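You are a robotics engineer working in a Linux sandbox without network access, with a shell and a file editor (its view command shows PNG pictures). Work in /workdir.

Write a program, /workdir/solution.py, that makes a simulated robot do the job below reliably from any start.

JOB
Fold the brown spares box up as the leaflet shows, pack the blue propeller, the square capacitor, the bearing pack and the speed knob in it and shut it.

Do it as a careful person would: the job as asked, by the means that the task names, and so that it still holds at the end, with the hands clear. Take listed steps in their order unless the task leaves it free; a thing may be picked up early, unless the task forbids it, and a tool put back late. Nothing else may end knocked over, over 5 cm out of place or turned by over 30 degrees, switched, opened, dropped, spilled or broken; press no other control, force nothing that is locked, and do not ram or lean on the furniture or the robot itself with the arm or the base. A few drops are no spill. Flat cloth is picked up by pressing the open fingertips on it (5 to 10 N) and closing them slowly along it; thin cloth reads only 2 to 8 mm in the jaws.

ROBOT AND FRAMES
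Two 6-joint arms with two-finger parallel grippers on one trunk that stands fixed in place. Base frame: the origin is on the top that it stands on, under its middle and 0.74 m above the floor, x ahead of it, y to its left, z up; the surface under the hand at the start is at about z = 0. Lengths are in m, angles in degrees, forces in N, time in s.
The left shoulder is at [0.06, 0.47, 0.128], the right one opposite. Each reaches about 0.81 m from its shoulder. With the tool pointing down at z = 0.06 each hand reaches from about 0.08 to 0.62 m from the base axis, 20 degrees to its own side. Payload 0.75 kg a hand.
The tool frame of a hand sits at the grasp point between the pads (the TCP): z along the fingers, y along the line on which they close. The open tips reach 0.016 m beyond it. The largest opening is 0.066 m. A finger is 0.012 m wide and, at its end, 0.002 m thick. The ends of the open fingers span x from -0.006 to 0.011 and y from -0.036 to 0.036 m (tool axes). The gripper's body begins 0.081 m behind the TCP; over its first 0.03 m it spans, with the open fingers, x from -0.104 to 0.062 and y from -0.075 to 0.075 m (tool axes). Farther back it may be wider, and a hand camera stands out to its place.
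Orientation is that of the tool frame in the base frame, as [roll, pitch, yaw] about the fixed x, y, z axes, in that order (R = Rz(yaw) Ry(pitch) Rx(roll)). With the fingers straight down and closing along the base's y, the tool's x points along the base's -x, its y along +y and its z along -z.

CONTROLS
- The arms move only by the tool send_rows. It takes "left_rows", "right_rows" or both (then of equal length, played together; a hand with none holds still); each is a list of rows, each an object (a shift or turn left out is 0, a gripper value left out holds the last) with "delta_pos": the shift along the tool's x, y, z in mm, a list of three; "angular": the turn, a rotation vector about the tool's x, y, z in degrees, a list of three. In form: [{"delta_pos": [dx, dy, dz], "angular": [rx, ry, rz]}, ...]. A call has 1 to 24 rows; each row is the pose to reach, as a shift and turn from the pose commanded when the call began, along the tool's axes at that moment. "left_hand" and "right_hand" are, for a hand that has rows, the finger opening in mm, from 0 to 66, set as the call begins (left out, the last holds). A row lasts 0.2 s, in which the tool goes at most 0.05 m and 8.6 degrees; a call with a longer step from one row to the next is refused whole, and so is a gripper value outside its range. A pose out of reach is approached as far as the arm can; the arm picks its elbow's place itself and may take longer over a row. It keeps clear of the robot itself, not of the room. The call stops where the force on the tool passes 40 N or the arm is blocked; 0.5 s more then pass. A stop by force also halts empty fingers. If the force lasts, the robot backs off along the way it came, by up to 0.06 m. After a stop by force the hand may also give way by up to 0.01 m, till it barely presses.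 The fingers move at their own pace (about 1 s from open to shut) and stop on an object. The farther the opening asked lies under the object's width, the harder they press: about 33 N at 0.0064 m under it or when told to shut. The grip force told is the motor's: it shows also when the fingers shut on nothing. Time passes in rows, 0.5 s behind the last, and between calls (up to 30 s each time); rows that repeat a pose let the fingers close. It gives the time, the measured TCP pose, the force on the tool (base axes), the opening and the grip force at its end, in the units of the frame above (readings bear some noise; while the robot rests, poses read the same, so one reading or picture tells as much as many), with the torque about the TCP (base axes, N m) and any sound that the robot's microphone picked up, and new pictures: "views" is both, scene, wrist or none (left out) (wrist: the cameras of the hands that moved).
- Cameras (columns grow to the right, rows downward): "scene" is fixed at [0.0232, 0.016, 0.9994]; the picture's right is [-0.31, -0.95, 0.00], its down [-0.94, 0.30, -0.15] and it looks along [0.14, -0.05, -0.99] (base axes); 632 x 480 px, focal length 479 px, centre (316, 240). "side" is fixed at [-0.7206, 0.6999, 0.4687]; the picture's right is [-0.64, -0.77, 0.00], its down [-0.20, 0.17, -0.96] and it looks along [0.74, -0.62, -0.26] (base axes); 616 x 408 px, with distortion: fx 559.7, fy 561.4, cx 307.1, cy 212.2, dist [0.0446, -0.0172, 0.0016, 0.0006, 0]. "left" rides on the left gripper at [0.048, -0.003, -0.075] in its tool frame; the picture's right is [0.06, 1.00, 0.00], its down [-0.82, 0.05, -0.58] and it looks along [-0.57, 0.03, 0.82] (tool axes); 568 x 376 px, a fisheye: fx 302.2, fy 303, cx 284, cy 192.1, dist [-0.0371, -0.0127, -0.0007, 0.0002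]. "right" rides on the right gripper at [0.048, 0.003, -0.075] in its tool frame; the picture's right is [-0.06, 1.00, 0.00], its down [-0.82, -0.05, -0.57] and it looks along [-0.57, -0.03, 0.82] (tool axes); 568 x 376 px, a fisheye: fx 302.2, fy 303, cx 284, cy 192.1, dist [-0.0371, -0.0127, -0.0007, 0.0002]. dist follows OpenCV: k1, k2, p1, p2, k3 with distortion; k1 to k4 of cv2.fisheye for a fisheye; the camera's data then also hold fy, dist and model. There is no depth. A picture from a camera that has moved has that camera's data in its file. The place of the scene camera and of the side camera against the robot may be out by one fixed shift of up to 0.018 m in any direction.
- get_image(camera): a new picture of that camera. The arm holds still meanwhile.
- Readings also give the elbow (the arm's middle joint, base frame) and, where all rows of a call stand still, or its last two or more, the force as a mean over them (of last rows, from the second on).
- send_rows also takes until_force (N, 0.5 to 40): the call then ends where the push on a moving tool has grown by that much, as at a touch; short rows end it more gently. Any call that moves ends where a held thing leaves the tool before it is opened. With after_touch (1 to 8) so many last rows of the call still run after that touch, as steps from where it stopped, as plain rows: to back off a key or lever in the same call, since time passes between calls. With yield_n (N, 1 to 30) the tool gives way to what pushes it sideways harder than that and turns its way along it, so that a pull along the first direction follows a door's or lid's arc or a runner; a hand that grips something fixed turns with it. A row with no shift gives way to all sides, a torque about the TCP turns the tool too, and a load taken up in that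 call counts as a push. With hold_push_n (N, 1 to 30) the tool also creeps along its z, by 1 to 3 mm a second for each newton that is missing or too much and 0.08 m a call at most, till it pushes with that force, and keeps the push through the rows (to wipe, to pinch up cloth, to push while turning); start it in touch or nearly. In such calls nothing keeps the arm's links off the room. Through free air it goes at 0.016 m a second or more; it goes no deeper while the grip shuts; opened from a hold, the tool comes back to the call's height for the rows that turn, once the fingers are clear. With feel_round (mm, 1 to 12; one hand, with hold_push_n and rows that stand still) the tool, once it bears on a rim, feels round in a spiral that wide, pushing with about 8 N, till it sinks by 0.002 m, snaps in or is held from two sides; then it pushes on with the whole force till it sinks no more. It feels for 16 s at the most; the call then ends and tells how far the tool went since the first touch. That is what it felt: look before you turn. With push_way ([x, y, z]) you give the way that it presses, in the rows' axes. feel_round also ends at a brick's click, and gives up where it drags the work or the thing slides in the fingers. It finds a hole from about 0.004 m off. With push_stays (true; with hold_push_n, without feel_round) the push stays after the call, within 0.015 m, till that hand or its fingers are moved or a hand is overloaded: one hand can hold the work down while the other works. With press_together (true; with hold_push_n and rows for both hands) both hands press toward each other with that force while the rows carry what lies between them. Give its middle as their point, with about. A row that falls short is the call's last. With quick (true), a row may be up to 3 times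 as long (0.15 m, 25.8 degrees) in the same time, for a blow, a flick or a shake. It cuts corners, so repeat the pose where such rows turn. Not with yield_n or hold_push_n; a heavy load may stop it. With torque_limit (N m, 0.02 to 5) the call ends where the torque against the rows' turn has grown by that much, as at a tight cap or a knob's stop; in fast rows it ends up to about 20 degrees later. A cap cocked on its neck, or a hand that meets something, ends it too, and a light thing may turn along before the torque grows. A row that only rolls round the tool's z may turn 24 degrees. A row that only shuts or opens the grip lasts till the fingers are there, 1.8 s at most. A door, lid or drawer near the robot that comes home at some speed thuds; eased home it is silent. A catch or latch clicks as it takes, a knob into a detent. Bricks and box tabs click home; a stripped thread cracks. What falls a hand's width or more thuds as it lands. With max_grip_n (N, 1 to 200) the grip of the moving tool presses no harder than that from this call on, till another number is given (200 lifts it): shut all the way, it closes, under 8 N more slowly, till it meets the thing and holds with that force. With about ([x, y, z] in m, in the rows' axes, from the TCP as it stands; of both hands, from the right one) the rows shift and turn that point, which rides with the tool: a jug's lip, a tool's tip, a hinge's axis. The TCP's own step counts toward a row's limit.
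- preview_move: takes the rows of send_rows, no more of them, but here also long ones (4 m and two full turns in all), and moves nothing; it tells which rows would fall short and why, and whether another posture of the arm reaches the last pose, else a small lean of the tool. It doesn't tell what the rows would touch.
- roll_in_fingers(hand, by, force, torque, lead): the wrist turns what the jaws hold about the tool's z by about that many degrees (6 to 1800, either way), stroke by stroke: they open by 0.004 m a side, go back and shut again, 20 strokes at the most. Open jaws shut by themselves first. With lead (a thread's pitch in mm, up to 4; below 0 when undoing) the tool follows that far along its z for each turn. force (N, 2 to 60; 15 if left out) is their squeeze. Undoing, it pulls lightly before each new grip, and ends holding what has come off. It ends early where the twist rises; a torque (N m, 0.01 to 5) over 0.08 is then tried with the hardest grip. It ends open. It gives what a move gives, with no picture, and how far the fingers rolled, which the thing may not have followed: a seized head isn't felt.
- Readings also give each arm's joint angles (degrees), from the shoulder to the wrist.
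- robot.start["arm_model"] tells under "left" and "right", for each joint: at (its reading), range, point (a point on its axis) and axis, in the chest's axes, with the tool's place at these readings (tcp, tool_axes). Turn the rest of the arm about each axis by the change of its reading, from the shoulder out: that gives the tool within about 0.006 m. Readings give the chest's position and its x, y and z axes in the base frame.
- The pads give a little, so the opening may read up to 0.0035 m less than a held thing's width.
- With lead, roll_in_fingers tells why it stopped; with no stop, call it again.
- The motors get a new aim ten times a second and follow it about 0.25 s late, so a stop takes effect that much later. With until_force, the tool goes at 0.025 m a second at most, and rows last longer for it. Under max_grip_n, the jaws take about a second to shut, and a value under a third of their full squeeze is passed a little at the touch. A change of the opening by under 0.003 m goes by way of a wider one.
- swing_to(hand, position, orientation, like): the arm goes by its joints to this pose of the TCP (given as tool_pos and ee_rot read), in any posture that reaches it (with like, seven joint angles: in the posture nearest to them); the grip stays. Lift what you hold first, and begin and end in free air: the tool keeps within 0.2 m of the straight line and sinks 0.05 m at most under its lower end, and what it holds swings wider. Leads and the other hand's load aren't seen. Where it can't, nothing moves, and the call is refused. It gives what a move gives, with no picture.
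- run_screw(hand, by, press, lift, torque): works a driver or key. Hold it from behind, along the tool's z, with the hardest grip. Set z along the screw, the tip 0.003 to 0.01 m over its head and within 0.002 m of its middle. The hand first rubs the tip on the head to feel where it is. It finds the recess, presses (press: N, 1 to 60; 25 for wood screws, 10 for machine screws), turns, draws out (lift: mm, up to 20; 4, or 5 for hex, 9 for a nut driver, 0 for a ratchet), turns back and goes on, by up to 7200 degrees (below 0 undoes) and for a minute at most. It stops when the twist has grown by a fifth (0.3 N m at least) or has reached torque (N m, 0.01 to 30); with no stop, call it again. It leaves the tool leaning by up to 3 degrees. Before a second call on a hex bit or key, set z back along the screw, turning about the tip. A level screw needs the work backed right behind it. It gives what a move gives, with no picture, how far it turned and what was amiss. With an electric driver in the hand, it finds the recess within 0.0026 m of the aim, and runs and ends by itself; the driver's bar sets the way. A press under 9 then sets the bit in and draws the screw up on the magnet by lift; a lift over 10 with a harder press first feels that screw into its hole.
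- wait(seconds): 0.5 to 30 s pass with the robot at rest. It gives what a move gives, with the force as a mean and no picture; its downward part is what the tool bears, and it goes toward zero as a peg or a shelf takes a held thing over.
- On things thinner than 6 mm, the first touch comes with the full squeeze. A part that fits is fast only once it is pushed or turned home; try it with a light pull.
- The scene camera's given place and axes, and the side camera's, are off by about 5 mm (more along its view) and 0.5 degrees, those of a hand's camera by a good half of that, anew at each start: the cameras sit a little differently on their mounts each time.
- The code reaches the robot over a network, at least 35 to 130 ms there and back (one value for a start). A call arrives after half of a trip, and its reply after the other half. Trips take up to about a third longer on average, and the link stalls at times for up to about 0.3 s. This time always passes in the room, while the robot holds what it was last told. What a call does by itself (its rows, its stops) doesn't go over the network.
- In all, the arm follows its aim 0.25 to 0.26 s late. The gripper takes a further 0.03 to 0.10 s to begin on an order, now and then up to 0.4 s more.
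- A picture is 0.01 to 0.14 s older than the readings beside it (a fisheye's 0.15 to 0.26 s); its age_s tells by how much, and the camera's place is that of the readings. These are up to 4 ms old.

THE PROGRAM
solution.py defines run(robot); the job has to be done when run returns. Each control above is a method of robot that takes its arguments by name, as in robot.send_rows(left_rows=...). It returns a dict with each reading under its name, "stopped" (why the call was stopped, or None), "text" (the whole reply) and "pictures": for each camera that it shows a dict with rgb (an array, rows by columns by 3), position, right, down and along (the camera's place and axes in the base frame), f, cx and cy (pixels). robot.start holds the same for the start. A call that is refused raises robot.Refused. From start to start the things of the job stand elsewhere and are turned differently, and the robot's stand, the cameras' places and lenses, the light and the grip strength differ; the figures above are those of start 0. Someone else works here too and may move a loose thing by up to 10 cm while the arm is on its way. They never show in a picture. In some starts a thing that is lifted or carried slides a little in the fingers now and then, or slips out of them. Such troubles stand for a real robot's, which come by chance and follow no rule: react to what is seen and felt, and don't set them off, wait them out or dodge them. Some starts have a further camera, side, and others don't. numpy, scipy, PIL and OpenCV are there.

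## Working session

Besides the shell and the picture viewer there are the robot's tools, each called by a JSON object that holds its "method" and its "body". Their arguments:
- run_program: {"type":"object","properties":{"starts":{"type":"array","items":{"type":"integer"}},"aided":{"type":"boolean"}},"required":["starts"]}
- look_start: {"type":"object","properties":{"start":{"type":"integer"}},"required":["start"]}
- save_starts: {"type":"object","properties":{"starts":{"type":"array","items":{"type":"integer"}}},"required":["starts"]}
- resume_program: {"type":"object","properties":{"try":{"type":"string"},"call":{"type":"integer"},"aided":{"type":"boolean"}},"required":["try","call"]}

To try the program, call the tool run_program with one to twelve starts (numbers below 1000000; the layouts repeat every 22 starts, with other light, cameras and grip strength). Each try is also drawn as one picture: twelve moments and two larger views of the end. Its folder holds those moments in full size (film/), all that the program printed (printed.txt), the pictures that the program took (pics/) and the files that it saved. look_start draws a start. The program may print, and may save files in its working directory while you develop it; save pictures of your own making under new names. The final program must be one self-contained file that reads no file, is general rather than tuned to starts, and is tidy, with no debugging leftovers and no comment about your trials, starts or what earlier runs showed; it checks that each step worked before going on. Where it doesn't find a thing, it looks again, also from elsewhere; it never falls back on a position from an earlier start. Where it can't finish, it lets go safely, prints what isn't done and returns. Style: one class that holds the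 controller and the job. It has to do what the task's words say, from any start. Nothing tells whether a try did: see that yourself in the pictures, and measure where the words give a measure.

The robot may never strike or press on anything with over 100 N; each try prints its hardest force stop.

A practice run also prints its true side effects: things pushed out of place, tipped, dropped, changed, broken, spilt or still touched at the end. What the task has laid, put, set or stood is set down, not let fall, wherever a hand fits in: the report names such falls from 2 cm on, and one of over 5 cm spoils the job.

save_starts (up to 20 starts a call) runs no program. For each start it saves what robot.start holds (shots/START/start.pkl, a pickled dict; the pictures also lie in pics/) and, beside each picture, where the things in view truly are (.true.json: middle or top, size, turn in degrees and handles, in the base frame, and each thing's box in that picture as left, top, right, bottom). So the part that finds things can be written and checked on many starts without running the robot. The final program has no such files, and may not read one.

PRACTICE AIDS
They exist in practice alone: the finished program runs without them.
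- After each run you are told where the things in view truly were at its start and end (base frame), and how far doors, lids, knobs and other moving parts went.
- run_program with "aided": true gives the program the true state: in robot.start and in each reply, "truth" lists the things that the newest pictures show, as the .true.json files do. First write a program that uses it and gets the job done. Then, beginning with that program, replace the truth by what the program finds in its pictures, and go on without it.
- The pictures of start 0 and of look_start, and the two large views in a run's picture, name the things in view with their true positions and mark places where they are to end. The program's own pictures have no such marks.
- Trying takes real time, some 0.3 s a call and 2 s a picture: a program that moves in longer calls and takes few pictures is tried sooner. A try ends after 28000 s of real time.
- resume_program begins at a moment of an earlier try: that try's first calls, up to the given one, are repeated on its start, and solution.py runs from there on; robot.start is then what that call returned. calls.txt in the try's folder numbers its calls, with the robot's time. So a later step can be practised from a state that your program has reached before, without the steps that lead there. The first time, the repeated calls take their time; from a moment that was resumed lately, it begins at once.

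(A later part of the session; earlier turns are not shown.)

{"method": "run_program", "body": {"starts": [132,133,134,135,136,137,138,139,140,141,166,167]}}

```text
start 132: the program ran to its end; ended at 1574 s after 998 calls; force stops 0; side effects: none; picture: runs/103_start132/film.png
truly, at the start (base frame, m): brown spares box middle [0.204, -0.107, 0.002], turned 149.0 degrees; blue propeller middle [0.322, 0.23, 0.01], turned -120.0 degrees; brown spares box inside top [0.203, -0.108, 0.003], turned 149.0 degrees; square capacitor middle [0.122, 0.152, 0.009], turned -96.0 degrees; bearing pack middle [0.186, 0.192, 0.009], turned 98.0 degrees; speed knob middle [0.267, 0.121, 0.009], turned -122.0 degrees; brown spares box wall top middle [0.271, 0.005, 0.002], turned to -0.0 degrees (shut 90.0, open 0.0); brown spares box front wall middle [0.257, -0.018, 0.002], turned to -0.0 degrees (shut 90.0, open 0.0); brown spares box inner wall middle [0.285, 0.028, 0.002], turned to 0.0 degrees (shut 90.0, open 0.0); brown spares box left front ear middle [0.352, -0.073, 0.002], turned to -0.0 degrees (shut 90.0, open 0.0); brown spares box right front ear middle [0.163, 0.04, 0.002], turned to -0.0 degrees (shut 90.0, open 0.0); brown spares box left side middle [0.299, -0.164, 0.002], turned to 0.0 degrees (shut 90.0, open 0.0); brown spares box right side middle [0.109, -0.05, 0.002], turned to 0.0 degrees (shut 90.0, open 0.0); leaflet middle [0.497, -0.153, 0.133], turned -86.0 degrees; brown spares box back wall middle [0.151, -0.195, 0.002], turned to -0.0 degrees (shut 90.0, open 0.0); brown spares box left back ear middle [0.246, -0.252, 0.002], turned to 0.0 degrees (shut 90.0, open 0.0)
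truly, at the end (base frame, m): brown spares box middle [0.187, 0.033, 0.002], turned 178.0 degrees; blue propeller middle [0.157, 0.026, 0.013], turned -7.0 degrees; brown spares box inside top [0.186, 0.031, 0.003], turned 178.0 degrees; square capacitor middle [0.242, 0.054, 0.012], turned 1.0 degrees; bearing pack middle [0.237, 0.006, 0.012], turned 176.0 degrees; speed knob middle [0.19, 0.078, 0.012], turned -125.0 degrees; marker pen middle [0.53, 0.4, 0.009], turned -78.0 degrees; brown spares box wall top middle [0.189, 0.109, 0.05], turned to 90.3 degrees (shut 90.0, open 0.0); leaflet middle [0.497, -0.153, 0.133], turned -86.0 degrees; brown spares box left front ear middle [0.246, 0.107, 0.026], turned to 89.6 degrees (shut 90.0, open 0.0); brown spares box front wall middle [0.189, 0.112, 0.026], turned to 89.4 degrees (shut 90.0, open 0.0); brown spares box inner wall middle [0.189, 0.105, 0.026], turned to 88.9 degrees (shut 90.0, open 0.0); brown spares box lid flap middle [0.189, 0.101, 0.023], turned to 85.2 degrees (shut 90.0, open 0.0); brown spares box right front ear middle [0.132, 0.111, 0.026], turned to 89.6 degrees (shut 90.0, open 0.0); desk calendar middle [0.61, 0.26, 0.065], turned -98.0 degrees; brown spares box left back ear middle [0.244, -0.043, 0.026], turned to 93.1 degrees (shut 90.0, open 0.0)
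truly, parts that move: brown spares box wall top turns from 90 (shut) to 0 (open) degrees: -0 at the start, -0.3 to 98.9 on the way, 90.3 at the end; brown spares box front wall turns from 90 (shut) to 0 (open) degrees: -0 at the start, -0.1 to 90.7 on the way, 89.4 at the end; brown spares box inner wall turns from 90 (shut) to 0 (open) degrees: 0 at the start, 0 to 110.6 on the way, 88.9 at the end; brown spares box left front ear turns from 90 (shut) to 0 (open) degrees: -0 at the start, -11.4 to 158.5 on the way, 89.6 at the end; brown spares box right front ear turns from 90 (shut) to 0 (open) degrees: -0 at the start, -13.1 to 159.2 on the way, 89.6 at the end; brown spares box left side turns from 90 (shut) to 0 (open) degrees: 0 at the start, 0 to 140 on the way, 89.8 at the end; brown spares box right side turns from 90 (shut) to 0 (open) degrees: 0 at the start, 0 to 140.8 on the way, 89.8 at the end; brown spares box back wall turns from 90 (shut) to 0 (open) degrees: -0 at the start, -0.6 to 90.7 on the way, 88 at the end
Trying again, because the ear has slipped out.

start 133: the program ran to its end; ended at 1683 s after 1076 calls; force stops 0; side effects: none; picture: runs/103_start133/film.png
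truly, at the start (base frame, m): brown spares box middle [0.144, -0.188, 0.002], turned 152.0 degrees; blue propeller middle [0.243, 0.142, 0.01], turned -120.0 degrees; brown spares box inside top [0.143, -0.189, 0.003], turned 152.0 degrees; square capacitor middle [0.121, 0.18, 0.009], turned 133.0 degrees; bearing pack middle [0.348, 0.28, 0.009], turned -13.0 degrees; speed knob middle [0.238, 0.242, 0.009], turned 93.0 degrees; leaflet middle [0.502, -0.131, 0.133], turned -76.0 degrees; brown spares box left front ear middle [0.291, -0.146, 0.002], turned to -0.0 degrees (shut 90.0, open 0.0); brown spares box inner wall middle [0.218, -0.048, 0.002], turned to 0.0 degrees (shut 90.0, open 0.0); brown spares box wall top middle [0.205, -0.072, 0.002], turned to -0.0 degrees (shut 90.0, open 0.0); brown spares box front wall middle [0.192, -0.096, 0.002], turned to -0.0 degrees (shut 90.0, open 0.0); brown spares box left side middle [0.242, -0.239, 0.002], turned to 0.0 degrees (shut 90.0, open 0.0); marker pen middle [0.53, 0.35, 0.009], turned -78.0 degrees; brown spares box right front ear middle [0.095, -0.043, 0.002], turned to -0.0 degrees (shut 90.0, open 0.0); desk calendar middle [0.61, 0.21, 0.065], turned -98.0 degrees; brown spares box left back ear middle [0.194, -0.33, 0.002], turned to 0.0 degrees (shut 90.0, open 0.0)
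truly, at the end (base frame, m): brown spares box middle [0.188, 0.029, 0.002], turned 178.0 degrees; blue propeller middle [0.161, 0.026, 0.013], turned -5.0 degrees; brown spares box inside top [0.188, 0.027, 0.003], turned 178.0 degrees; square capacitor middle [0.245, 0.052, 0.012], turned 180.0 degrees; bearing pack middle [0.238, 0.003, 0.012], turned 176.0 degrees; speed knob middle [0.191, 0.074, 0.012], turned 106.0 degrees; marker pen middle [0.53, 0.35, 0.009], turned -78.0 degrees; brown spares box wall top middle [0.19, 0.105, 0.05], turned to 90.8 degrees (shut 90.0, open 0.0); brown spares box left front ear middle [0.248, 0.103, 0.026], turned to 89.6 degrees (shut 90.0, open 0.0); brown spares box front wall middle [0.19, 0.108, 0.026], turned to 89.4 degrees (shut 90.0, open 0.0); brown spares box inner wall middle [0.19, 0.101, 0.026], turned to 88.3 degrees (shut 90.0, open 0.0); leaflet middle [0.502, -0.131, 0.133], turned -76.0 degrees; brown spares box lid flap middle [0.19, 0.097, 0.024], turned to 84.9 degrees (shut 90.0, open 0.0); brown spares box right front ear middle [0.133, 0.106, 0.026], turned to 89.6 degrees (shut 90.0, open 0.0); desk calendar middle [0.61, 0.21, 0.065], turned -98.0 degrees; brown spares box left back ear middle [0.246, -0.048, 0.026], turned to 90.1 degrees (shut 90.0, open 0.0)
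truly, parts that move: brown spares box left front ear turns from 90 (shut) to 0 (open) degrees: -0 at the start, -8.7 to 158.6 on the way, 89.6 at the end; brown spares box inner wall turns from 90 (shut) to 0 (open) degrees: 0 at the start, 0 to 110.6 on the way, 88.3 at the end; brown spares box wall top turns from 90 (shut) to 0 (open) degrees: -0 at the start, -0.2 to 98.5 on the way, 90.8 at the end; brown spares box front wall turns from 90 (shut) to 0 (open) degrees: -0 at the start, -0.1 to 90.6 on the way, 89.4 at the end; brown spares box left side turns from 90 (shut) to 0 (open) degrees: 0 at the start, 0 to 138.7 on the way, 89.7 at the end; brown spares box right front ear turns from 90 (shut) to 0 (open) degrees: -0 at the start, -10.1 to 158.9 on the way, 89.6 at the end; brown spares box left back ear turns from 90 (shut) to 0 (open) degrees: 0 at the start, -8.7 to 157.4 on the way, 90.1 at the end; brown spares box right side turns from 90 (shut) to 0 (open) degrees: 0 at the start, 0 to 139.4 on the way, 89.7 at the end
Trying again, because the ear has slipped out.
Trying again, because the ear has slipped out.
Trying again, because the ear has slipped out.

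start 134: the program ran to its end; ended at 1761 s after 1133 calls; force stops 0; side effects: none; picture: runs/103_start134/film.png
truly, at the start (base frame, m): brown spares box middle [0.233, -0.007, 0.002], turned -15.0 degrees; blue propeller middle [0.119, -0.202, 0.011], turned 91.0 degrees; brown spares box inside top [0.233, -0.006, 0.003], turned -15.0 degrees; square capacitor middle [0.235, -0.353, 0.009], turned -11.0 degrees; bearing pack middle [0.166, -0.294, 0.009], turned 126.0 degrees; speed knob middle [0.279, -0.294, 0.009], turned 113.0 degrees; brown spares box lid flap middle [0.307, 0.278, 0.002], turned to 0.0 degrees (shut 90.0, open 0.0); brown spares box inner wall middle [0.193, -0.16, 0.002], turned to -0.0 degrees (shut 90.0, open 0.0); brown spares box right front ear middle [0.313, -0.137, 0.002], turned to -0.0 degrees (shut 90.0, open 0.0); brown spares box wall top middle [0.2, -0.134, 0.002], turned to -0.0 degrees (shut 90.0, open 0.0); brown spares box front wall middle [0.206, -0.107, 0.002], turned to -0.0 degrees (shut 90.0, open 0.0); brown spares box lid middle [0.283, 0.188, 0.002], turned to -0.0 degrees (shut 90.0, open 0.0); brown spares box right lid wing middle [0.381, 0.165, 0.002], turned to 0.0 degrees (shut 90.0, open 0.0); brown spares box right side middle [0.34, -0.035, 0.002], turned to 0.0 degrees (shut 90.0, open 0.0); brown spares box left lid wing middle [0.187, 0.216, 0.002], turned to 0.0 degrees (shut 90.0, open 0.0); brown spares box left front ear middle [0.099, -0.081, 0.002], turned to -0.0 degrees (shut 90.0, open 0.0)
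truly, at the end (base frame, m): brown spares box middle [0.184, -0.031, 0.002], turned 2.0 degrees; blue propeller middle [0.155, -0.03, 0.013], turned 0.0 degrees; brown spares box inside top [0.184, -0.03, 0.003], turned 2.0 degrees; square capacitor middle [0.238, -0.054, 0.012], turned -179.0 degrees; bearing pack middle [0.236, -0.004, 0.012], turned 2.0 degrees; speed knob middle [0.188, -0.076, 0.012], turned 116.0 degrees; brown spares box wall top middle [0.187, -0.107, 0.05], turned to 90.5 degrees (shut 90.0, open 0.0); brown spares box right front ear middle [0.244, -0.105, 0.026], turned to 89.6 degrees (shut 90.0, open 0.0); brown spares box front wall middle [0.187, -0.111, 0.026], turned to 89.4 degrees (shut 90.0, open 0.0); brown spares box inner wall middle [0.187, -0.103, 0.026], turned to 88.6 degrees (shut 90.0, open 0.0); brown spares box lid flap middle [0.187, -0.099, 0.025], turned to 85.2 degrees (shut 90.0, open 0.0); brown spares box left front ear middle [0.13, -0.109, 0.026], turned to 89.6 degrees (shut 90.0, open 0.0); brown spares box right back ear middle [0.241, 0.047, 0.026], turned to 90.4 degrees (shut 90.0, open 0.0); brown spares box back wall middle [0.181, 0.049, 0.026], turned to 87.6 degrees (shut 90.0, open 0.0)
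truly, parts that move: brown spares box lid flap turns from 90 (shut) to 0 (open) degrees: 0 at the start, -13.6 to 128.4 on the way, 85.2 at the end; brown spares box inner wall turns from 90 (shut) to 0 (open) degrees: -0 at the start, -0 to 110.1 on the way, 88.6 at the end; brown spares box right front ear turns from 90 (shut) to 0 (open) degrees: -0 at the start, -5.9 to 158.9 on the way, 89.6 at the end; brown spares box wall top turns from 90 (shut) to 0 (open) degrees: -0 at the start, -0.3 to 98.7 on the way, 90.5 at the end; brown spares box front wall turns from 90 (shut) to 0 (open) degrees: -0 at the start, -0.1 to 90.8 on the way, 89.4 at the end; brown spares box lid turns from 90 (shut) to 0 (open) degrees: -0 at the start, -2.3 to 94.5 on the way, 94.5 at the end; brown spares box right lid wing turns from 90 (shut) to 0 (open) degrees: 0 at the start, -0.1 to 151.9 on the way, 90 at the end; brown spares box right side turns from 90 (shut) to 0 (open) degrees: 0 at the start, 0 to 137.4 on the way, 89.7 at the end
Trying again, because the blue propeller is not between the fingers.
Trying again, because the ear is not between the fingers.
Trying again, because the ear has slipped out.
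Trying again, because the ear has slipped out.
Trying again, because the ear has slipped out.
Trying again, because the ear is not between the fingers.
Trying again, because the ear is not between the fingers.

start 135: the program ran to its end; ended at 1632 s after 1058 calls; force stops 0; side effects: none; picture: runs/103_start135/film.png
truly, at the start (base frame, m): brown spares box middle [0.156, 0.167, 0.002], turned 20.0 degrees; blue propeller middle [0.192, -0.207, 0.01], turned 17.0 degrees; brown spares box inside top [0.155, 0.168, 0.003], turned 20.0 degrees; square capacitor middle [0.078, -0.034, 0.009], turned -108.0 degrees; bearing pack middle [0.017, -0.24, 0.009], turned -179.0 degrees; speed knob middle [0.15, -0.309, 0.009], turned -156.0 degrees; brown spares box right front ear middle [0.295, 0.105, 0.002], turned to -0.0 degrees (shut 90.0, open 0.0); brown spares box inner wall middle [0.209, 0.018, 0.002], turned to 0.0 degrees (shut 90.0, open 0.0); brown spares box wall top middle [0.2, 0.044, 0.002], turned to -0.0 degrees (shut 90.0, open 0.0); brown spares box front wall middle [0.191, 0.069, 0.002], turned to -0.0 degrees (shut 90.0, open 0.0); brown spares box right side middle [0.26, 0.204, 0.002], turned to 0.0 degrees (shut 90.0, open 0.0); brown spares box left front ear middle [0.087, 0.03, 0.002], turned to -0.0 degrees (shut 90.0, open 0.0); brown spares box right back ear middle [0.225, 0.301, 0.002], turned to 0.0 degrees (shut 90.0, open 0.0); brown spares box left side middle [0.052, 0.129, 0.002], turned to 0.0 degrees (shut 90.0, open 0.0); brown spares box back wall middle [0.121, 0.264, 0.002], turned to -0.0 degrees (shut 90.0, open 0.0); brown spares box left back ear middle [0.017, 0.226, 0.002], turned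 to 0.0 degrees (shut 90.0, open 0.0)
truly, at the end (base frame, m): brown spares box middle [0.184, -0.032, 0.002], turned 1.0 degrees; blue propeller middle [0.155, -0.029, 0.013], turned -5.0 degrees; brown spares box inside top [0.184, -0.03, 0.003], turned 1.0 degrees; square capacitor middle [0.239, -0.055, 0.012], turned -180.0 degrees; bearing pack middle [0.236, -0.007, 0.012], turned 180.0 degrees; speed knob middle [0.184, -0.077, 0.012], turned -155.0 degrees; brown spares box wall top middle [0.185, -0.108, 0.05], turned to 90.7 degrees (shut 90.0, open 0.0); brown spares box right front ear middle [0.242, -0.107, 0.026], turned to 89.6 degrees (shut 90.0, open 0.0); brown spares box front wall middle [0.185, -0.111, 0.026], turned to 89.4 degrees (shut 90.0, open 0.0); brown spares box inner wall middle [0.185, -0.104, 0.026], turned to 88.5 degrees (shut 90.0, open 0.0); brown spares box lid flap middle [0.185, -0.1, 0.024], turned to 85.4 degrees (shut 90.0, open 0.0); brown spares box left front ear middle [0.128, -0.108, 0.026], turned to 89.6 degrees (shut 90.0, open 0.0); brown spares box right back ear middle [0.243, 0.043, 0.026], turned to 93.4 degrees (shut 90.0, open 0.0); brown spares box back wall middle [0.183, 0.048, 0.026], turned to 88.0 degrees (shut 90.0, open 0.0)
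truly, parts that move: brown spares box right front ear turns from 90 (shut) to 0 (open) degrees: -0 at the start, -8.8 to 158.5 on the way, 89.6 at the end; brown spares box inner wall turns from 90 (shut) to 0 (open) degrees: 0 at the start, 0 to 109.4 on the way, 88.5 at the end; brown spares box wall top turns from 90 (shut) to 0 (open) degrees: -0 at the start, -0.2 to 98.8 on the way, 90.7 at the end; brown spares box front wall turns from 90 (shut) to 0 (open) degrees: -0 at the start, -0.1 to 90.6 on the way, 89.4 at the end; brown spares box right side turns from 90 (shut) to 0 (open) degrees: 0 at the start, -0.1 to 138.8 on the way, 89.8 at the end; brown spares box left front ear turns from 90 (shut) to 0 (open) degrees: -0 at the start, -10.6 to 159.6 on the way, 89.6 at the end; brown spares box right back ear turns from 90 (shut) to 0 (open) degrees: 0 at the start, -8.7 to 158.1 on the way, 93.4 at the end; brown spares box left side turns from 90 (shut) to 0 (open) degrees: 0 at the start, 0 to 139.6 on the way, 89.8 at the end
Trying again, because the ear has slipped out.

start 136: the program ran to its end; ended at 1632 s after 1034 calls; force stops 0; side effects: none; picture: runs/103_start136/film.png
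truly, at the start (base frame, m): brown spares box middle [0.256, 0.128, 0.002], turned 38.0 degrees; blue propeller middle [0.111, -0.234, 0.01], turned 8.0 degrees; brown spares box inside top [0.255, 0.129, 0.003], turned 38.0 degrees; square capacitor middle [0.247, -0.099, 0.009], turned -112.0 degrees; bearing pack middle [0.084, -0.088, 0.009], turned 168.0 degrees; speed knob middle [0.332, -0.132, 0.009], turned -15.0 degrees; brown spares box front wall middle [0.32, 0.047, 0.002], turned to -0.0 degrees (shut 90.0, open 0.0); brown spares box right front ear middle [0.408, 0.114, 0.002], turned to -0.0 degrees (shut 90.0, open 0.0); brown spares box right side middle [0.343, 0.197, 0.002], turned to 0.0 degrees (shut 90.0, open 0.0); brown spares box wall top middle [0.337, 0.025, 0.002], turned to -0.0 degrees (shut 90.0, open 0.0); brown spares box inner wall middle [0.354, 0.004, 0.002], turned to 0.0 degrees (shut 90.0, open 0.0); brown spares box right back ear middle [0.279, 0.277, 0.002], turned to 0.0 degrees (shut 90.0, open 0.0); brown spares box back wall middle [0.192, 0.209, 0.002], turned to -0.0 degrees (shut 90.0, open 0.0); brown spares box left front ear middle [0.235, -0.023, 0.002], turned to -0.0 degrees (shut 90.0, open 0.0); brown spares box left side middle [0.169, 0.059, 0.002], turned to 0.0 degrees (shut 90.0, open 0.0); brown spares box left back ear middle [0.106, 0.14, 0.002], turned to 0.0 degrees (shut 90.0, open 0.0)
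truly, at the end (base frame, m): brown spares box middle [0.184, -0.033, 0.002], turned 1.0 degrees; blue propeller middle [0.155, -0.033, 0.013], turned -5.0 degrees; brown spares box inside top [0.184, -0.032, 0.003], turned 1.0 degrees; square capacitor middle [0.241, -0.055, 0.012], turned -179.0 degrees; bearing pack middle [0.236, -0.006, 0.012], turned 0.0 degrees; speed knob middle [0.187, -0.078, 0.012], turned -14.0 degrees; brown spares box wall top middle [0.186, -0.109, 0.05], turned to 90.8 degrees (shut 90.0, open 0.0); brown spares box right front ear middle [0.243, -0.108, 0.026], turned to 89.6 degrees (shut 90.0, open 0.0); brown spares box front wall middle [0.186, -0.113, 0.026], turned to 89.4 degrees (shut 90.0, open 0.0); brown spares box inner wall middle [0.186, -0.105, 0.026], turned to 88.4 degrees (shut 90.0, open 0.0); brown spares box lid flap middle [0.186, -0.101, 0.024], turned to 85.3 degrees (shut 90.0, open 0.0); brown spares box left front ear middle [0.128, -0.11, 0.026], turned to 89.6 degrees (shut 90.0, open 0.0); brown spares box right back ear middle [0.242, 0.043, 0.026], turned to 91.6 degrees (shut 90.0, open 0.0); brown spares box back wall middle [0.183, 0.047, 0.026], turned to 87.8 degrees (shut 90.0, open 0.0)
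truly, parts that move: brown spares box front wall turns from 90 (shut) to 0 (open) degrees: -0 at the start, -0.1 to 90.8 on the way, 89.4 at the end; brown spares box right front ear turns from 90 (shut) to 0 (open) degrees: -0 at the start, -7 to 158.9 on the way, 89.6 at the end; brown spares box right side turns from 90 (shut) to 0 (open) degrees: 0 at the start, -0.1 to 137.9 on the way, 89.8 at the end; brown spares box wall top turns from 90 (shut) to 0 (open) degrees: -0 at the start, -0.2 to 98.8 on the way, 90.8 at the end; brown spares box inner wall turns from 90 (shut) to 0 (open) degrees: 0 at the start, 0 to 109.6 on the way, 88.4 at the end; brown spares box right back ear turns from 90 (shut) to 0 (open) degrees: 0 at the start, -6.9 to 157.9 on the way, 91.6 at the end; brown spares box back wall turns from 90 (shut) to 0 (open) degrees: -0 at the start, -1.1 to 90.7 on the way, 87.8 at the end; brown spares box left front ear turns from 90 (shut) to 0 (open) degrees: -0 at the start, -12.1 to 158.6 on the way, 89.6 at the end
Trying again, because the ear has slipped out.

start 137: the program ran to its end; ended at 1487 s after 947 calls; force stops 0; side effects: none; picture: runs/103_start137/film.png
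truly, at the start (base frame, m): brown spares box middle [0.185, -0.074, 0.002], turned -148.0 degrees; blue propeller middle [0.326, 0.124, 0.01], turned 69.0 degrees; brown spares box inside top [0.186, -0.076, 0.003], turned -148.0 degrees; square capacitor middle [0.152, 0.194, 0.009], turned -120.0 degrees; bearing pack middle [0.28, 0.234, 0.009], turned 135.0 degrees; speed knob middle [0.289, 0.325, 0.009], turned 11.0 degrees; brown spares box left side middle [0.279, -0.016, 0.002], turned to 0.0 degrees (shut 90.0, open 0.0); brown spares box left front ear middle [0.224, 0.073, 0.002], turned to -0.0 degrees (shut 90.0, open 0.0); brown spares box left back ear middle [0.333, -0.104, 0.002], turned to 0.0 degrees (shut 90.0, open 0.0); brown spares box front wall middle [0.131, 0.014, 0.002], turned to -0.0 degrees (shut 90.0, open 0.0); brown spares box wall top middle [0.117, 0.037, 0.002], turned to -0.0 degrees (shut 90.0, open 0.0); brown spares box back wall middle [0.239, -0.162, 0.002], turned to -0.0 degrees (shut 90.0, open 0.0); brown spares box inner wall middle [0.103, 0.06, 0.002], turned to 0.0 degrees (shut 90.0, open 0.0); brown spares box left lid wing middle [0.378, -0.196, 0.002], turned to 0.0 degrees (shut 90.0, open 0.0); leaflet middle [0.528, -0.148, 0.133], turned -90.0 degrees; brown spares box right side middle [0.091, -0.132, 0.002], turned to 0.0 degrees (shut 90.0, open 0.0)
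truly, at the end (base frame, m): brown spares box middle [0.187, 0.032, 0.002], turned 180.0 degrees; blue propeller middle [0.149, 0.028, 0.013], turned -116.0 degrees; brown spares box inside top [0.187, 0.031, 0.003], turned 180.0 degrees; square capacitor middle [0.241, 0.056, 0.012], turned 0.0 degrees; bearing pack middle [0.239, 0.007, 0.012], turned 179.0 degrees; speed knob middle [0.189, 0.077, 0.012], turned 12.0 degrees; marker pen middle [0.53, 0.4, 0.009], turned -78.0 degrees; brown spares box wall top middle [0.187, 0.108, 0.05], turned to 90.4 degrees (shut 90.0, open 0.0); brown spares box left front ear middle [0.245, 0.108, 0.026], turned to 89.6 degrees (shut 90.0, open 0.0); brown spares box front wall middle [0.187, 0.112, 0.026], turned to 89.4 degrees (shut 90.0, open 0.0); brown spares box inner wall middle [0.187, 0.104, 0.026], turned to 88.7 degrees (shut 90.0, open 0.0); brown spares box lid flap middle [0.187, 0.1, 0.023], turned to 84.7 degrees (shut 90.0, open 0.0); leaflet middle [0.528, -0.148, 0.133], turned -90.0 degrees; brown spares box right front ear middle [0.13, 0.108, 0.026], turned to 89.6 degrees (shut 90.0, open 0.0); desk calendar middle [0.61, 0.26, 0.065], turned -98.0 degrees; brown spares box left back ear middle [0.247, -0.043, 0.026], turned to 90.2 degrees (shut 90.0, open 0.0)
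truly, parts that move: brown spares box left side turns from 90 (shut) to 0 (open) degrees: 0 at the start, 0 to 139.7 on the way, 89.7 at the end; brown spares box left front ear turns from 90 (shut) to 0 (open) degrees: -0 at the start, -10.8 to 159.3 on the way, 89.6 at the end; brown spares box left back ear turns from 90 (shut) to 0 (open) degrees: 0 at the start, -10.7 to 158.2 on the way, 90.2 at the end; brown spares box front wall turns from 90 (shut) to 0 (open) degrees: -0 at the start, -0.1 to 90.8 on the way, 89.4 at the end; brown spares box wall top turns from 90 (shut) to 0 (open) degrees: -0 at the start, -0.3 to 98.8 on the way, 90.4 at the end; brown spares box back wall turns from 90 (shut) to 0 (open) degrees: -0 at the start, -0.8 to 90.7 on the way, 87.6 at the end; brown spares box inner wall turns from 90 (shut) to 0 (open) degrees: 0 at the start, 0 to 110.7 on the way, 88.7 at the end; brown spares box left lid wing turns from 90 (shut) to 0 (open) degrees: 0 at the start, -0.9 to 153.5 on the way, 91 at the end

start 138: the program ran to its end; ended at 1488 s after 991 calls; force stops 0; side effects: none; picture: runs/103_start138/film.png
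truly, at the start (base frame, m): brown spares box middle [0.12, -0.143, 0.002], turned 178.0 degrees; blue propeller middle [0.268, 0.164, 0.01], turned 17.0 degrees; brown spares box inside top [0.12, -0.144, 0.003], turned 178.0 degrees; square capacitor middle [0.14, 0.197, 0.009], turned 102.0 degrees; bearing pack middle [0.087, 0.248, 0.009], turned 87.0 degrees; speed knob middle [0.025, 0.279, 0.009], turned -96.0 degrees; brown spares box left lid wing middle [0.212, -0.351, 0.002], turned to 0.0 degrees (shut 90.0, open 0.0); leaflet middle [0.428, -0.161, 0.133], turned -104.0 degrees; brown spares box left back ear middle [0.226, -0.25, 0.002], turned to 0.0 degrees (shut 90.0, open 0.0); brown spares box lid flap middle [0.108, -0.437, 0.002], turned to 0.0 degrees (shut 90.0, open 0.0); brown spares box lid middle [0.112, -0.344, 0.002], turned to 0.0 degrees (shut 90.0, open 0.0); marker pen middle [0.48, 0.4, 0.009], turned -78.0 degrees; desk calendar middle [0.56, 0.26, 0.065], turned -98.0 degrees; brown spares box back wall middle [0.116, -0.246, 0.002], turned to -0.0 degrees (shut 90.0, open 0.0); brown spares box left side middle [0.231, -0.147, 0.002], turned to 0.0 degrees (shut 90.0, open 0.0)
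truly, at the end (base frame, m): brown spares box middle [0.182, 0.034, 0.002], turned 179.0 degrees; blue propeller middle [0.151, 0.036, 0.013], turned 114.0 degrees; brown spares box inside top [0.182, 0.032, 0.003], turned 179.0 degrees; square capacitor middle [0.236, 0.057, 0.012], turned 180.0 degrees; bearing pack middle [0.231, 0.008, 0.012], turned 179.0 degrees; speed knob middle [0.185, 0.08, 0.012], turned -98.0 degrees; marker pen middle [0.48, 0.4, 0.009], turned -78.0 degrees; leaflet middle [0.428, -0.161, 0.133], turned -104.0 degrees; brown spares box wall top middle [0.183, 0.11, 0.05], turned to 89.7 degrees (shut 90.0, open 0.0); brown spares box left front ear middle [0.24, 0.109, 0.026], turned to 89.6 degrees (shut 90.0, open 0.0); desk calendar middle [0.56, 0.26, 0.065], turned -98.0 degrees; brown spares box front wall middle [0.183, 0.113, 0.026], turned to 89.4 degrees (shut 90.0, open 0.0); brown spares box inner wall middle [0.183, 0.106, 0.026], turned to 89.4 degrees (shut 90.0, open 0.0); brown spares box lid flap middle [0.183, 0.102, 0.023], turned to 85.3 degrees (shut 90.0, open 0.0); brown spares box right front ear middle [0.126, 0.11, 0.026], turned to 89.6 degrees (shut 90.0, open 0.0); brown spares box left back ear middle [0.241, -0.041, 0.026], turned to 93.5 degrees (shut 90.0, open 0.0)
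truly, parts that move: brown spares box left lid wing turns from 90 (shut) to 0 (open) degrees: 0 at the start, -0.2 to 154.5 on the way, 91.5 at the end; brown spares box left back ear turns from 90 (shut) to 0 (open) degrees: 0 at the start, -12.4 to 158.1 on the way, 93.5 at the end; brown spares box lid flap turns from 90 (shut) to 0 (open) degrees: 0 at the start, -17.8 to 134.6 on the way, 85.3 at the end; brown spares box lid turns from 90 (shut) to 0 (open) degrees: 0 at the start, -2 to 94.5 on the way, 94.4 at the end; brown spares box back wall turns from 90 (shut) to 0 (open) degrees: -0 at the start, -0.5 to 90.7 on the way, 88.1 at the end; brown spares box left side turns from 90 (shut) to 0 (open) degrees: 0 at the start, 0 to 140.5 on the way, 89.8 at the end; brown spares box right lid wing turns from 90 (shut) to 0 (open) degrees: 0 at the start, 0 to 152.2 on the way, 90.3 at the end; brown spares box inner wall turns from 90 (shut) to 0 (open) degrees: 0 at the start, 0 to 111 on the way, 89.4 at the end
Trying again, because the blue propeller is not between the fingers.

start 139: the program ran to its end; ended at 1462 s after 981 calls; force stops 0; side effects: none; picture: runs/103_start139/film.png
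truly, at the start (base frame, m): brown spares box middle [0.056, -0.184, 0.002], turned -174.0 degrees; blue propeller middle [0.238, 0.221, 0.01], turned -103.0 degrees; brown spares box inside top [0.056, -0.185, 0.003], turned -174.0 degrees; square capacitor middle [0.035, 0.174, 0.009], turned -134.0 degrees; bearing pack middle [0.184, 0.355, 0.009], turned -24.0 degrees; speed knob middle [0.127, 0.255, 0.009], turned 18.0 degrees; brown spares box left lid wing middle [0.176, -0.377, 0.002], turned to 0.0 degrees (shut 90.0, open 0.0); brown spares box left back ear middle [0.176, -0.275, 0.002], turned to 0.0 degrees (shut 90.0, open 0.0); marker pen middle [0.48, 0.35, 0.009], turned -78.0 degrees; leaflet middle [0.442, -0.115, 0.133], turned -97.0 degrees; brown spares box lid middle [0.076, -0.384, 0.002], turned to 0.0 degrees (shut 90.0, open 0.0); desk calendar middle [0.56, 0.21, 0.065], turned -98.0 degrees; brown spares box left side middle [0.166, -0.173, 0.002], turned to 0.0 degrees (shut 90.0, open 0.0); brown spares box back wall middle [0.066, -0.286, 0.002], turned to -0.0 degrees (shut 90.0, open 0.0)
truly, at the end (base frame, m): brown spares box middle [0.184, 0.032, 0.002], turned 178.0 degrees; blue propeller middle [0.155, 0.029, 0.013], turned -6.0 degrees; brown spares box inside top [0.184, 0.03, 0.003], turned 178.0 degrees; square capacitor middle [0.239, 0.054, 0.012], turned -2.0 degrees; bearing pack middle [0.233, 0.005, 0.012], turned -2.0 degrees; speed knob middle [0.187, 0.076, 0.012], turned 15.0 degrees; marker pen middle [0.48, 0.35, 0.009], turned -78.0 degrees; brown spares box wall top middle [0.187, 0.108, 0.05], turned to 90.7 degrees (shut 90.0, open 0.0); leaflet middle [0.442, -0.115, 0.133], turned -97.0 degrees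; brown spares box left front ear middle [0.245, 0.105, 0.026], turned to 89.6 degrees (shut 90.0, open 0.0); brown spares box front wall middle [0.188, 0.111, 0.026], turned to 89.4 degrees (shut 90.0, open 0.0); brown spares box inner wall middle [0.187, 0.104, 0.026], turned to 88.5 degrees (shut 90.0, open 0.0); brown spares box lid flap middle [0.187, 0.099, 0.024], turned to 84.9 degrees (shut 90.0, open 0.0); desk calendar middle [0.56, 0.21, 0.065], turned -98.0 degrees; brown spares box left back ear middle [0.241, -0.046, 0.026], turned to 90.1 degrees (shut 90.0, open 0.0); brown spares box back wall middle [0.181, -0.049, 0.026], turned to 87.6 degrees (shut 90.0, open 0.0)
truly, parts that move: brown spares box left lid wing turns from 90 (shut) to 0 (open) degrees: 0 at the start, -0.7 to 154.3 on the way, 91.4 at the end; brown spares box left back ear turns from 90 (shut) to 0 (open) degrees: 0 at the start, -10.1 to 157.5 on the way, 90.1 at the end; brown spares box lid turns from 90 (shut) to 0 (open) degrees: 0 at the start, -1.9 to 94.8 on the way, 94.8 at the end; brown spares box left side turns from 90 (shut) to 0 (open) degrees: 0 at the start, 0 to 139.4 on the way, 89.7 at the end; brown spares box back wall turns from 90 (shut) to 0 (open) degrees: -0 at the start, -0.6 to 90.7 on the way, 87.6 at the end; brown spares box right lid wing turns from 90 (shut) to 0 (open) degrees: 0 at the start, 0 to 152.9 on the way, 90.7 at the end; brown spares box right back ear turns from 90 (shut) to 0 (open) degrees: 0 at the start, -13.6 to 158.1 on the way, 90.1 at the end; brown spares box inner wall turns from 90 (shut) to 0 (open) degrees: 0 at the start, 0 to 109 on the way, 88.5 at the end
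Trying again, because the blue propeller is not between the fingers.

start 140: the program ran to its end; ended at 1468 s after 967 calls; force stops 0; side effects: none; picture: runs/103_start140/film.png
truly, at the start (base frame, m): brown spares box middle [0.18, -0.118, 0.002], turned -169.0 degrees; blue propeller middle [0.303, 0.148, 0.01], turned 37.0 degrees; brown spares box inside top [0.18, -0.12, 0.003], turned -169.0 degrees; square capacitor middle [0.093, 0.178, 0.009], turned -97.0 degrees; bearing pack middle [0.056, 0.101, 0.009], turned 147.0 degrees; speed knob middle [0.261, 0.256, 0.009], turned 126.0 degrees; leaflet middle [0.468, -0.167, 0.133], turned -90.0 degrees; brown spares box left side middle [0.288, -0.096, 0.002], turned to 0.0 degrees (shut 90.0, open 0.0); marker pen middle [0.48, 0.35, 0.009], turned -78.0 degrees; desk calendar middle [0.56, 0.21, 0.065], turned -98.0 degrees; brown spares box left front ear middle [0.268, 0.006, 0.002], turned to -0.0 degrees (shut 90.0, open 0.0); brown spares box left back ear middle [0.308, -0.197, 0.002], turned to 0.0 degrees (shut 90.0, open 0.0); brown spares box front wall middle [0.159, -0.017, 0.002], turned to -0.0 degrees (shut 90.0, open 0.0); brown spares box back wall middle [0.2, -0.219, 0.002], turned to -0.0 degrees (shut 90.0, open 0.0); brown spares box wall top middle [0.154, 0.01, 0.002], turned to -0.0 degrees (shut 90.0, open 0.0); brown spares box left lid wing middle [0.318, -0.299, 0.002], turned to 0.0 degrees (shut 90.0, open 0.0)
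truly, at the end (base frame, m): brown spares box middle [0.185, 0.026, 0.002], turned 179.0 degrees; blue propeller middle [0.153, 0.027, 0.013], turned 115.0 degrees; brown spares box inside top [0.185, 0.025, 0.003], turned 179.0 degrees; square capacitor middle [0.24, 0.048, 0.012], turned 0.0 degrees; bearing pack middle [0.235, -0.001, 0.012], turned 179.0 degrees; speed knob middle [0.187, 0.068, 0.012], turned 127.0 degrees; marker pen middle [0.48, 0.35, 0.009], turned -78.0 degrees; leaflet middle [0.468, -0.167, 0.133], turned -90.0 degrees; brown spares box wall top middle [0.186, 0.102, 0.049], turned to 91.4 degrees (shut 90.0, open 0.0); brown spares box left front ear middle [0.243, 0.101, 0.026], turned to 89.6 degrees (shut 90.0, open 0.0); brown spares box front wall middle [0.186, 0.106, 0.026], turned to 89.4 degrees (shut 90.0, open 0.0); brown spares box inner wall middle [0.186, 0.098, 0.026], turned to 87.7 degrees (shut 90.0, open 0.0); brown spares box lid flap middle [0.186, 0.094, 0.023], turned to 84.8 degrees (shut 90.0, open 0.0); desk calendar middle [0.56, 0.21, 0.065], turned -98.0 degrees; brown spares box right front ear middle [0.129, 0.103, 0.026], turned to 89.6 degrees (shut 90.0, open 0.0); brown spares box left back ear middle [0.244, -0.05, 0.026], turned to 90.9 degrees (shut 90.0, open 0.0)
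truly, parts that move: brown spares box left side turns from 90 (shut) to 0 (open) degrees: 0 at the start, 0 to 139.7 on the way, 89.7 at the end; brown spares box left front ear turns from 90 (shut) to 0 (open) degrees: -0 at the start, -10.8 to 159 on the way, 89.6 at the end; brown spares box left back ear turns from 90 (shut) to 0 (open) degrees: 0 at the start, -10.8 to 156.7 on the way, 90.9 at the end; brown spares box front wall turns from 90 (shut) to 0 (open) degrees: -0 at the start, -0.1 to 90.7 on the way, 89.4 at the end; brown spares box back wall turns from 90 (shut) to 0 (open) degrees: -0 at the start, -0.5 to 90.7 on the way, 87.7 at the end; brown spares box wall top turns from 90 (shut) to 0 (open) degrees: -0 at the start, -0.2 to 98.8 on the way, 91.4 at the end; brown spares box left lid wing turns from 90 (shut) to 0 (open) degrees: 0 at the start, -1.1 to 149.7 on the way, 88.7 at the end; brown spares box inner wall turns from 90 (shut) to 0 (open) degrees: 0 at the start, 0 to 110.3 on the way, 87.7 at the end

start 141: the program ran to its end; ended at 1569 s after 963 calls; force stops 0; side effects: none; picture: runs/103_start141/film.png
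truly, at the start (base frame, m): brown spares box middle [0.142, -0.135, 0.002], turned 179.0 degrees; blue propeller middle [0.116, 0.246, 0.01], turned 3.0 degrees; brown spares box inside top [0.142, -0.137, 0.003], turned 179.0 degrees; square capacitor middle [0.107, 0.122, 0.009], turned -106.0 degrees; bearing pack middle [0.224, 0.154, 0.009], turned 52.0 degrees; speed knob middle [0.244, 0.09, 0.009], turned 10.0 degrees; brown spares box left front ear middle [0.255, -0.032, 0.002], turned to -0.0 degrees (shut 90.0, open 0.0); brown spares box left side middle [0.253, -0.137, 0.002], turned to 0.0 degrees (shut 90.0, open 0.0); brown spares box front wall middle [0.144, -0.032, 0.002], turned to -0.0 degrees (shut 90.0, open 0.0); brown spares box wall top middle [0.145, -0.005, 0.002], turned to -0.0 degrees (shut 90.0, open 0.0); brown spares box inner wall middle [0.145, 0.022, 0.002], turned to 0.0 degrees (shut 90.0, open 0.0); leaflet middle [0.503, -0.143, 0.133], turned -77.0 degrees; brown spares box left back ear middle [0.251, -0.24, 0.002], turned to 0.0 degrees (shut 90.0, open 0.0); brown spares box right front ear middle [0.034, -0.028, 0.002], turned to -0.0 degrees (shut 90.0, open 0.0); brown spares box back wall middle [0.14, -0.238, 0.002], turned to -0.0 degrees (shut 90.0, open 0.0); desk calendar middle [0.61, 0.26, 0.065], turned -98.0 degrees
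truly, at the end (base frame, m): brown spares box middle [0.18, 0.03, 0.002], turned 176.0 degrees; blue propeller middle [0.15, 0.034, 0.013], turned 111.0 degrees; brown spares box inside top [0.18, 0.028, 0.003], turned 176.0 degrees; square capacitor middle [0.237, 0.05, 0.012], turned -4.0 degrees; bearing pack middle [0.231, 0.001, 0.012], turned 175.0 degrees; speed knob middle [0.186, 0.073, 0.012], turned 8.0 degrees; marker pen middle [0.53, 0.4, 0.009], turned -78.0 degrees; brown spares box wall top middle [0.185, 0.106, 0.05], turned to 90.9 degrees (shut 90.0, open 0.0); brown spares box left front ear middle [0.243, 0.102, 0.026], turned to 89.6 degrees (shut 90.0, open 0.0); brown spares box front wall middle [0.186, 0.109, 0.026], turned to 89.4 degrees (shut 90.0, open 0.0); leaflet middle [0.503, -0.143, 0.133], turned -77.0 degrees; brown spares box inner wall middle [0.185, 0.102, 0.026], turned to 88.3 degrees (shut 90.0, open 0.0); brown spares box lid flap middle [0.185, 0.098, 0.024], turned to 84.8 degrees (shut 90.0, open 0.0); brown spares box right front ear middle [0.128, 0.11, 0.026], turned to 89.6 degrees (shut 90.0, open 0.0); desk calendar middle [0.61, 0.26, 0.065], turned -98.0 degrees; brown spares box left back ear middle [0.235, -0.049, 0.026], turned to 90.1 degrees (shut 90.0, open 0.0)
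truly, parts that move: brown spares box left front ear turns from 90 (shut) to 0 (open) degrees: -0 at the start, -10.9 to 158.6 on the way, 89.6 at the end; brown spares box left side turns from 90 (shut) to 0 (open) degrees: 0 at the start, 0 to 139.8 on the way, 89.7 at the end; brown spares box front wall turns from 90 (shut) to 0 (open) degrees: -0 at the start, -0.1 to 90.6 on the way, 89.4 at the end; brown spares box wall top turns from 90 (shut) to 0 (open) degrees: -0 at the start, -0.3 to 98.7 on the way, 90.9 at the end; brown spares box inner wall turns from 90 (shut) to 0 (open) degrees: 0 at the start, 0 to 109.2 on the way, 88.3 at the end; brown spares box left back ear turns from 90 (shut) to 0 (open) degrees: 0 at the start, -10.8 to 156.7 on the way, 90.1 at the end; brown spares box right front ear turns from 90 (shut) to 0 (open) degrees: -0 at the start, -13.3 to 158.4 on the way, 89.6 at the end; brown spares box back wall turns from 90 (shut) to 0 (open) degrees: -0 at the start, -0.8 to 90.6 on the way, 87.6 at the end

start 166: the program ran to its end; ended at 1493 s after 976 calls; force stops 0; side effects: none; picture: runs/103_start166/film.png
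truly, at the start (base frame, m): brown spares box middle [0.237, 0.033, 0.002], turned -20.0 degrees; blue propeller middle [0.298, -0.312, 0.01], turned -142.0 degrees; brown spares box inside top [0.237, 0.034, 0.003], turned -20.0 degrees; square capacitor middle [0.099, -0.192, 0.009], turned -141.0 degrees; bearing pack middle [0.175, -0.362, 0.009], turned -109.0 degrees; speed knob middle [0.016, -0.231, 0.009], turned 165.0 degrees; brown spares box lid flap middle [0.337, 0.31, 0.002], turned to 0.0 degrees (shut 90.0, open 0.0); brown spares box lid middle [0.305, 0.222, 0.002], turned to 0.0 degrees (shut 90.0, open 0.0); brown spares box left lid wing middle [0.212, 0.259, 0.002], turned to 0.0 degrees (shut 90.0, open 0.0); brown spares box right lid wing middle [0.401, 0.191, 0.002], turned to 0.0 degrees (shut 90.0, open 0.0); brown spares box back wall middle [0.272, 0.13, 0.002], turned to -0.0 degrees (shut 90.0, open 0.0); brown spares box right front ear middle [0.305, -0.104, 0.002], turned to -0.0 degrees (shut 90.0, open 0.0); brown spares box left back ear middle [0.168, 0.167, 0.002], turned to 0.0 degrees (shut 90.0, open 0.0); brown spares box right back ear middle [0.375, 0.092, 0.002], turned to 0.0 degrees (shut 90.0, open 0.0); brown spares box inner wall middle [0.183, -0.116, 0.002], turned to 0.0 degrees (shut 90.0, open 0.0); brown spares box wall top middle [0.192, -0.09, 0.002], turned to -0.0 degrees (shut 90.0, open 0.0)
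truly, at the end (base frame, m): brown spares box middle [0.186, -0.034, 0.002], turned 1.0 degrees; blue propeller middle [0.152, -0.025, 0.013], turned 115.0 degrees; brown spares box inside top [0.186, -0.032, 0.003], turned 1.0 degrees; square capacitor middle [0.239, -0.056, 0.012], turned -179.0 degrees; bearing pack middle [0.233, -0.006, 0.012], turned -178.0 degrees; speed knob middle [0.188, -0.079, 0.012], turned 167.0 degrees; brown spares box wall top middle [0.187, -0.11, 0.05], turned to 90.4 degrees (shut 90.0, open 0.0); brown spares box right front ear middle [0.245, -0.109, 0.026], turned to 89.6 degrees (shut 90.0, open 0.0); brown spares box front wall middle [0.187, -0.113, 0.026], turned to 89.4 degrees (shut 90.0, open 0.0); brown spares box inner wall middle [0.187, -0.106, 0.026], turned to 88.7 degrees (shut 90.0, open 0.0); brown spares box lid flap middle [0.187, -0.102, 0.024], turned to 85.4 degrees (shut 90.0, open 0.0); brown spares box left front ear middle [0.13, -0.111, 0.026], turned to 89.6 degrees (shut 90.0, open 0.0); brown spares box right back ear middle [0.244, 0.041, 0.026], turned to 93.3 degrees (shut 90.0, open 0.0); brown spares box back wall middle [0.184, 0.046, 0.026], turned to 88.0 degrees (shut 90.0, open 0.0)
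truly, parts that move: brown spares box lid flap turns from 90 (shut) to 0 (open) degrees: 0 at the start, -17.5 to 125.7 on the way, 85.4 at the end; brown spares box lid turns from 90 (shut) to 0 (open) degrees: 0 at the start, -1.7 to 94.4 on the way, 94.4 at the end; brown spares box left lid wing turns from 90 (shut) to 0 (open) degrees: 0 at the start, 0 to 155 on the way, 92 at the end; brown spares box right lid wing turns from 90 (shut) to 0 (open) degrees: 0 at the start, 0 to 155.1 on the way, 92 at the end; brown spares box back wall turns from 90 (shut) to 0 (open) degrees: -0 at the start, -0.4 to 90.7 on the way, 88 at the end; brown spares box right front ear turns from 90 (shut) to 0 (open) degrees: -0 at the start, -10.5 to 159 on the way, 89.6 at the end; brown spares box left back ear turns from 90 (shut) to 0 (open) degrees: 0 at the start, -10.3 to 158.9 on the way, 93.3 at the end; brown spares box right back ear turns from 90 (shut) to 0 (open) degrees: 0 at the start, -10.5 to 157.7 on the way, 93.3 at the end
Trying again, because the ear has slipped out.

start 167: the program ran to its end; ended at 1526 s after 957 calls; force stops 0; side effects: none; picture: runs/103_start167/film.png
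truly, at the start (base frame, m): brown spares box middle [0.219, 0.039, 0.002], turned 157.0 degrees; blue propeller middle [0.309, 0.235, 0.01], turned 41.0 degrees; brown spares box inside top [0.218, 0.037, 0.003], turned 157.0 degrees; square capacitor middle [0.184, 0.387, 0.009], turned 117.0 degrees; bearing pack middle [0.12, 0.253, 0.009], turned -4.0 degrees; speed knob middle [0.002, 0.269, 0.009], turned 91.0 degrees; brown spares box inner wall middle [0.28, 0.184, 0.002], turned to -0.0 degrees (shut 90.0, open 0.0); brown spares box wall top middle [0.27, 0.159, 0.002], turned to -0.0 degrees (shut 90.0, open 0.0); brown spares box front wall middle [0.259, 0.134, 0.002], turned to -0.0 degrees (shut 90.0, open 0.0); brown spares box right front ear middle [0.158, 0.179, 0.002], turned to -0.0 degrees (shut 90.0, open 0.0); brown spares box left front ear middle [0.362, 0.093, 0.002], turned to -0.0 degrees (shut 90.0, open 0.0); brown spares box left lid wing middle [0.232, -0.188, 0.002], turned to 0.0 degrees (shut 90.0, open 0.0); desk calendar middle [0.61, 0.31, 0.065], turned -98.0 degrees; marker pen middle [0.53, 0.45, 0.009], turned -78.0 degrees; brown spares box right side middle [0.117, 0.082, 0.002], turned to 0.0 degrees (shut 90.0, open 0.0); brown spares box left side middle [0.321, -0.004, 0.002], turned to 0.0 degrees (shut 90.0, open 0.0)
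truly, at the end (base frame, m): brown spares box middle [0.183, 0.029, 0.002], turned 178.0 degrees; blue propeller middle [0.151, 0.03, 0.013], turned 113.0 degrees; brown spares box inside top [0.183, 0.027, 0.003], turned 178.0 degrees; bearing pack middle [0.234, 0.002, 0.012], turned -3.0 degrees; speed knob middle [0.187, 0.074, 0.012], turned 89.0 degrees; marker pen middle [0.53, 0.45, 0.009], turned -78.0 degrees; brown spares box wall top middle [0.186, 0.105, 0.05], turned to 90.4 degrees (shut 90.0, open 0.0); brown spares box left front ear middle [0.244, 0.103, 0.026], turned to 89.6 degrees (shut 90.0, open 0.0); brown spares box front wall middle [0.186, 0.108, 0.026], turned to 89.4 degrees (shut 90.0, open 0.0); brown spares box inner wall middle [0.186, 0.101, 0.026], turned to 88.8 degrees (shut 90.0, open 0.0); brown spares box lid flap middle [0.186, 0.097, 0.024], turned to 84.9 degrees (shut 90.0, open 0.0); desk calendar middle [0.61, 0.31, 0.065], turned -98.0 degrees; brown spares box right front ear middle [0.129, 0.107, 0.026], turned to 89.6 degrees (shut 90.0, open 0.0); brown spares box left back ear middle [0.24, -0.049, 0.026], turned to 89.4 degrees (shut 90.0, open 0.0); brown spares box back wall middle [0.181, -0.051, 0.026], turned to 87.5 degrees (shut 90.0, open 0.0)
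truly, parts that move: brown spares box inner wall turns from 90 (shut) to 0 (open) degrees: -0 at the start, -0 to 111 on the way, 88.8 at the end; brown spares box wall top turns from 90 (shut) to 0 (open) degrees: -0 at the start, -0.2 to 98.9 on the way, 90.4 at the end; brown spares box front wall turns from 90 (shut) to 0 (open) degrees: -0 at the start, -0.1 to 90.6 on the way, 89.4 at the end; brown spares box right front ear turns from 90 (shut) to 0 (open) degrees: -0 at the start, -14.3 to 158.6 on the way, 89.6 at the end; brown spares box left front ear turns from 90 (shut) to 0 (open) degrees: -0 at the start, -10.2 to 158.8 on the way, 89.6 at the end; brown spares box left lid wing turns from 90 (shut) to 0 (open) degrees: 0 at the start, -0.9 to 153.7 on the way, 91 at the end; brown spares box right side turns from 90 (shut) to 0 (open) degrees: 0 at the start, 0 to 141.4 on the way, 89.7 at the end; brown spares box left side turns from 90 (shut) to 0 (open) degrees: 0 at the start, 0 to 139.4 on the way, 89.7 at the end
```

```bash
cd /workdir; cat tools/fin; tools/fin 103
```

```text
#!/usr/bin/env python3
# tools/fin BATCH : contents before shutting + last scene picture for each run -> view/a.png
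import sys,glob,cv2,numpy as np,os
T=[]
for r in sorted(glob.glob(f'/workdir/runs/{sys.argv[1]}_*')):
    fs=sorted(glob.glob(r+'/pics/*.png'),key=lambda f:int(os.path.basename(f).split('_')[0]))
    a=cv2.resize(cv2.imread(fs[-7])[0:300,110:450],(272,240),interpolation=cv2.INTER_AREA)
    b=cv2.resize(cv2.imread(fs[-4])[0:300,110:450],(272,240),interpolation=cv2.INTER_AREA)
    t=np.hstack([a,b]);cv2.putText(t,r.split('start')[-1],(3,18),0,.7,(0,0,255),2);T.append(t)
while len(T)%3: T.append(0*T[0])
cv2.imwrite('/workdir/view/a.png',np.vstack([np.hstack(T[i:i+3]) for i in range(0,len(T),3)]))
```

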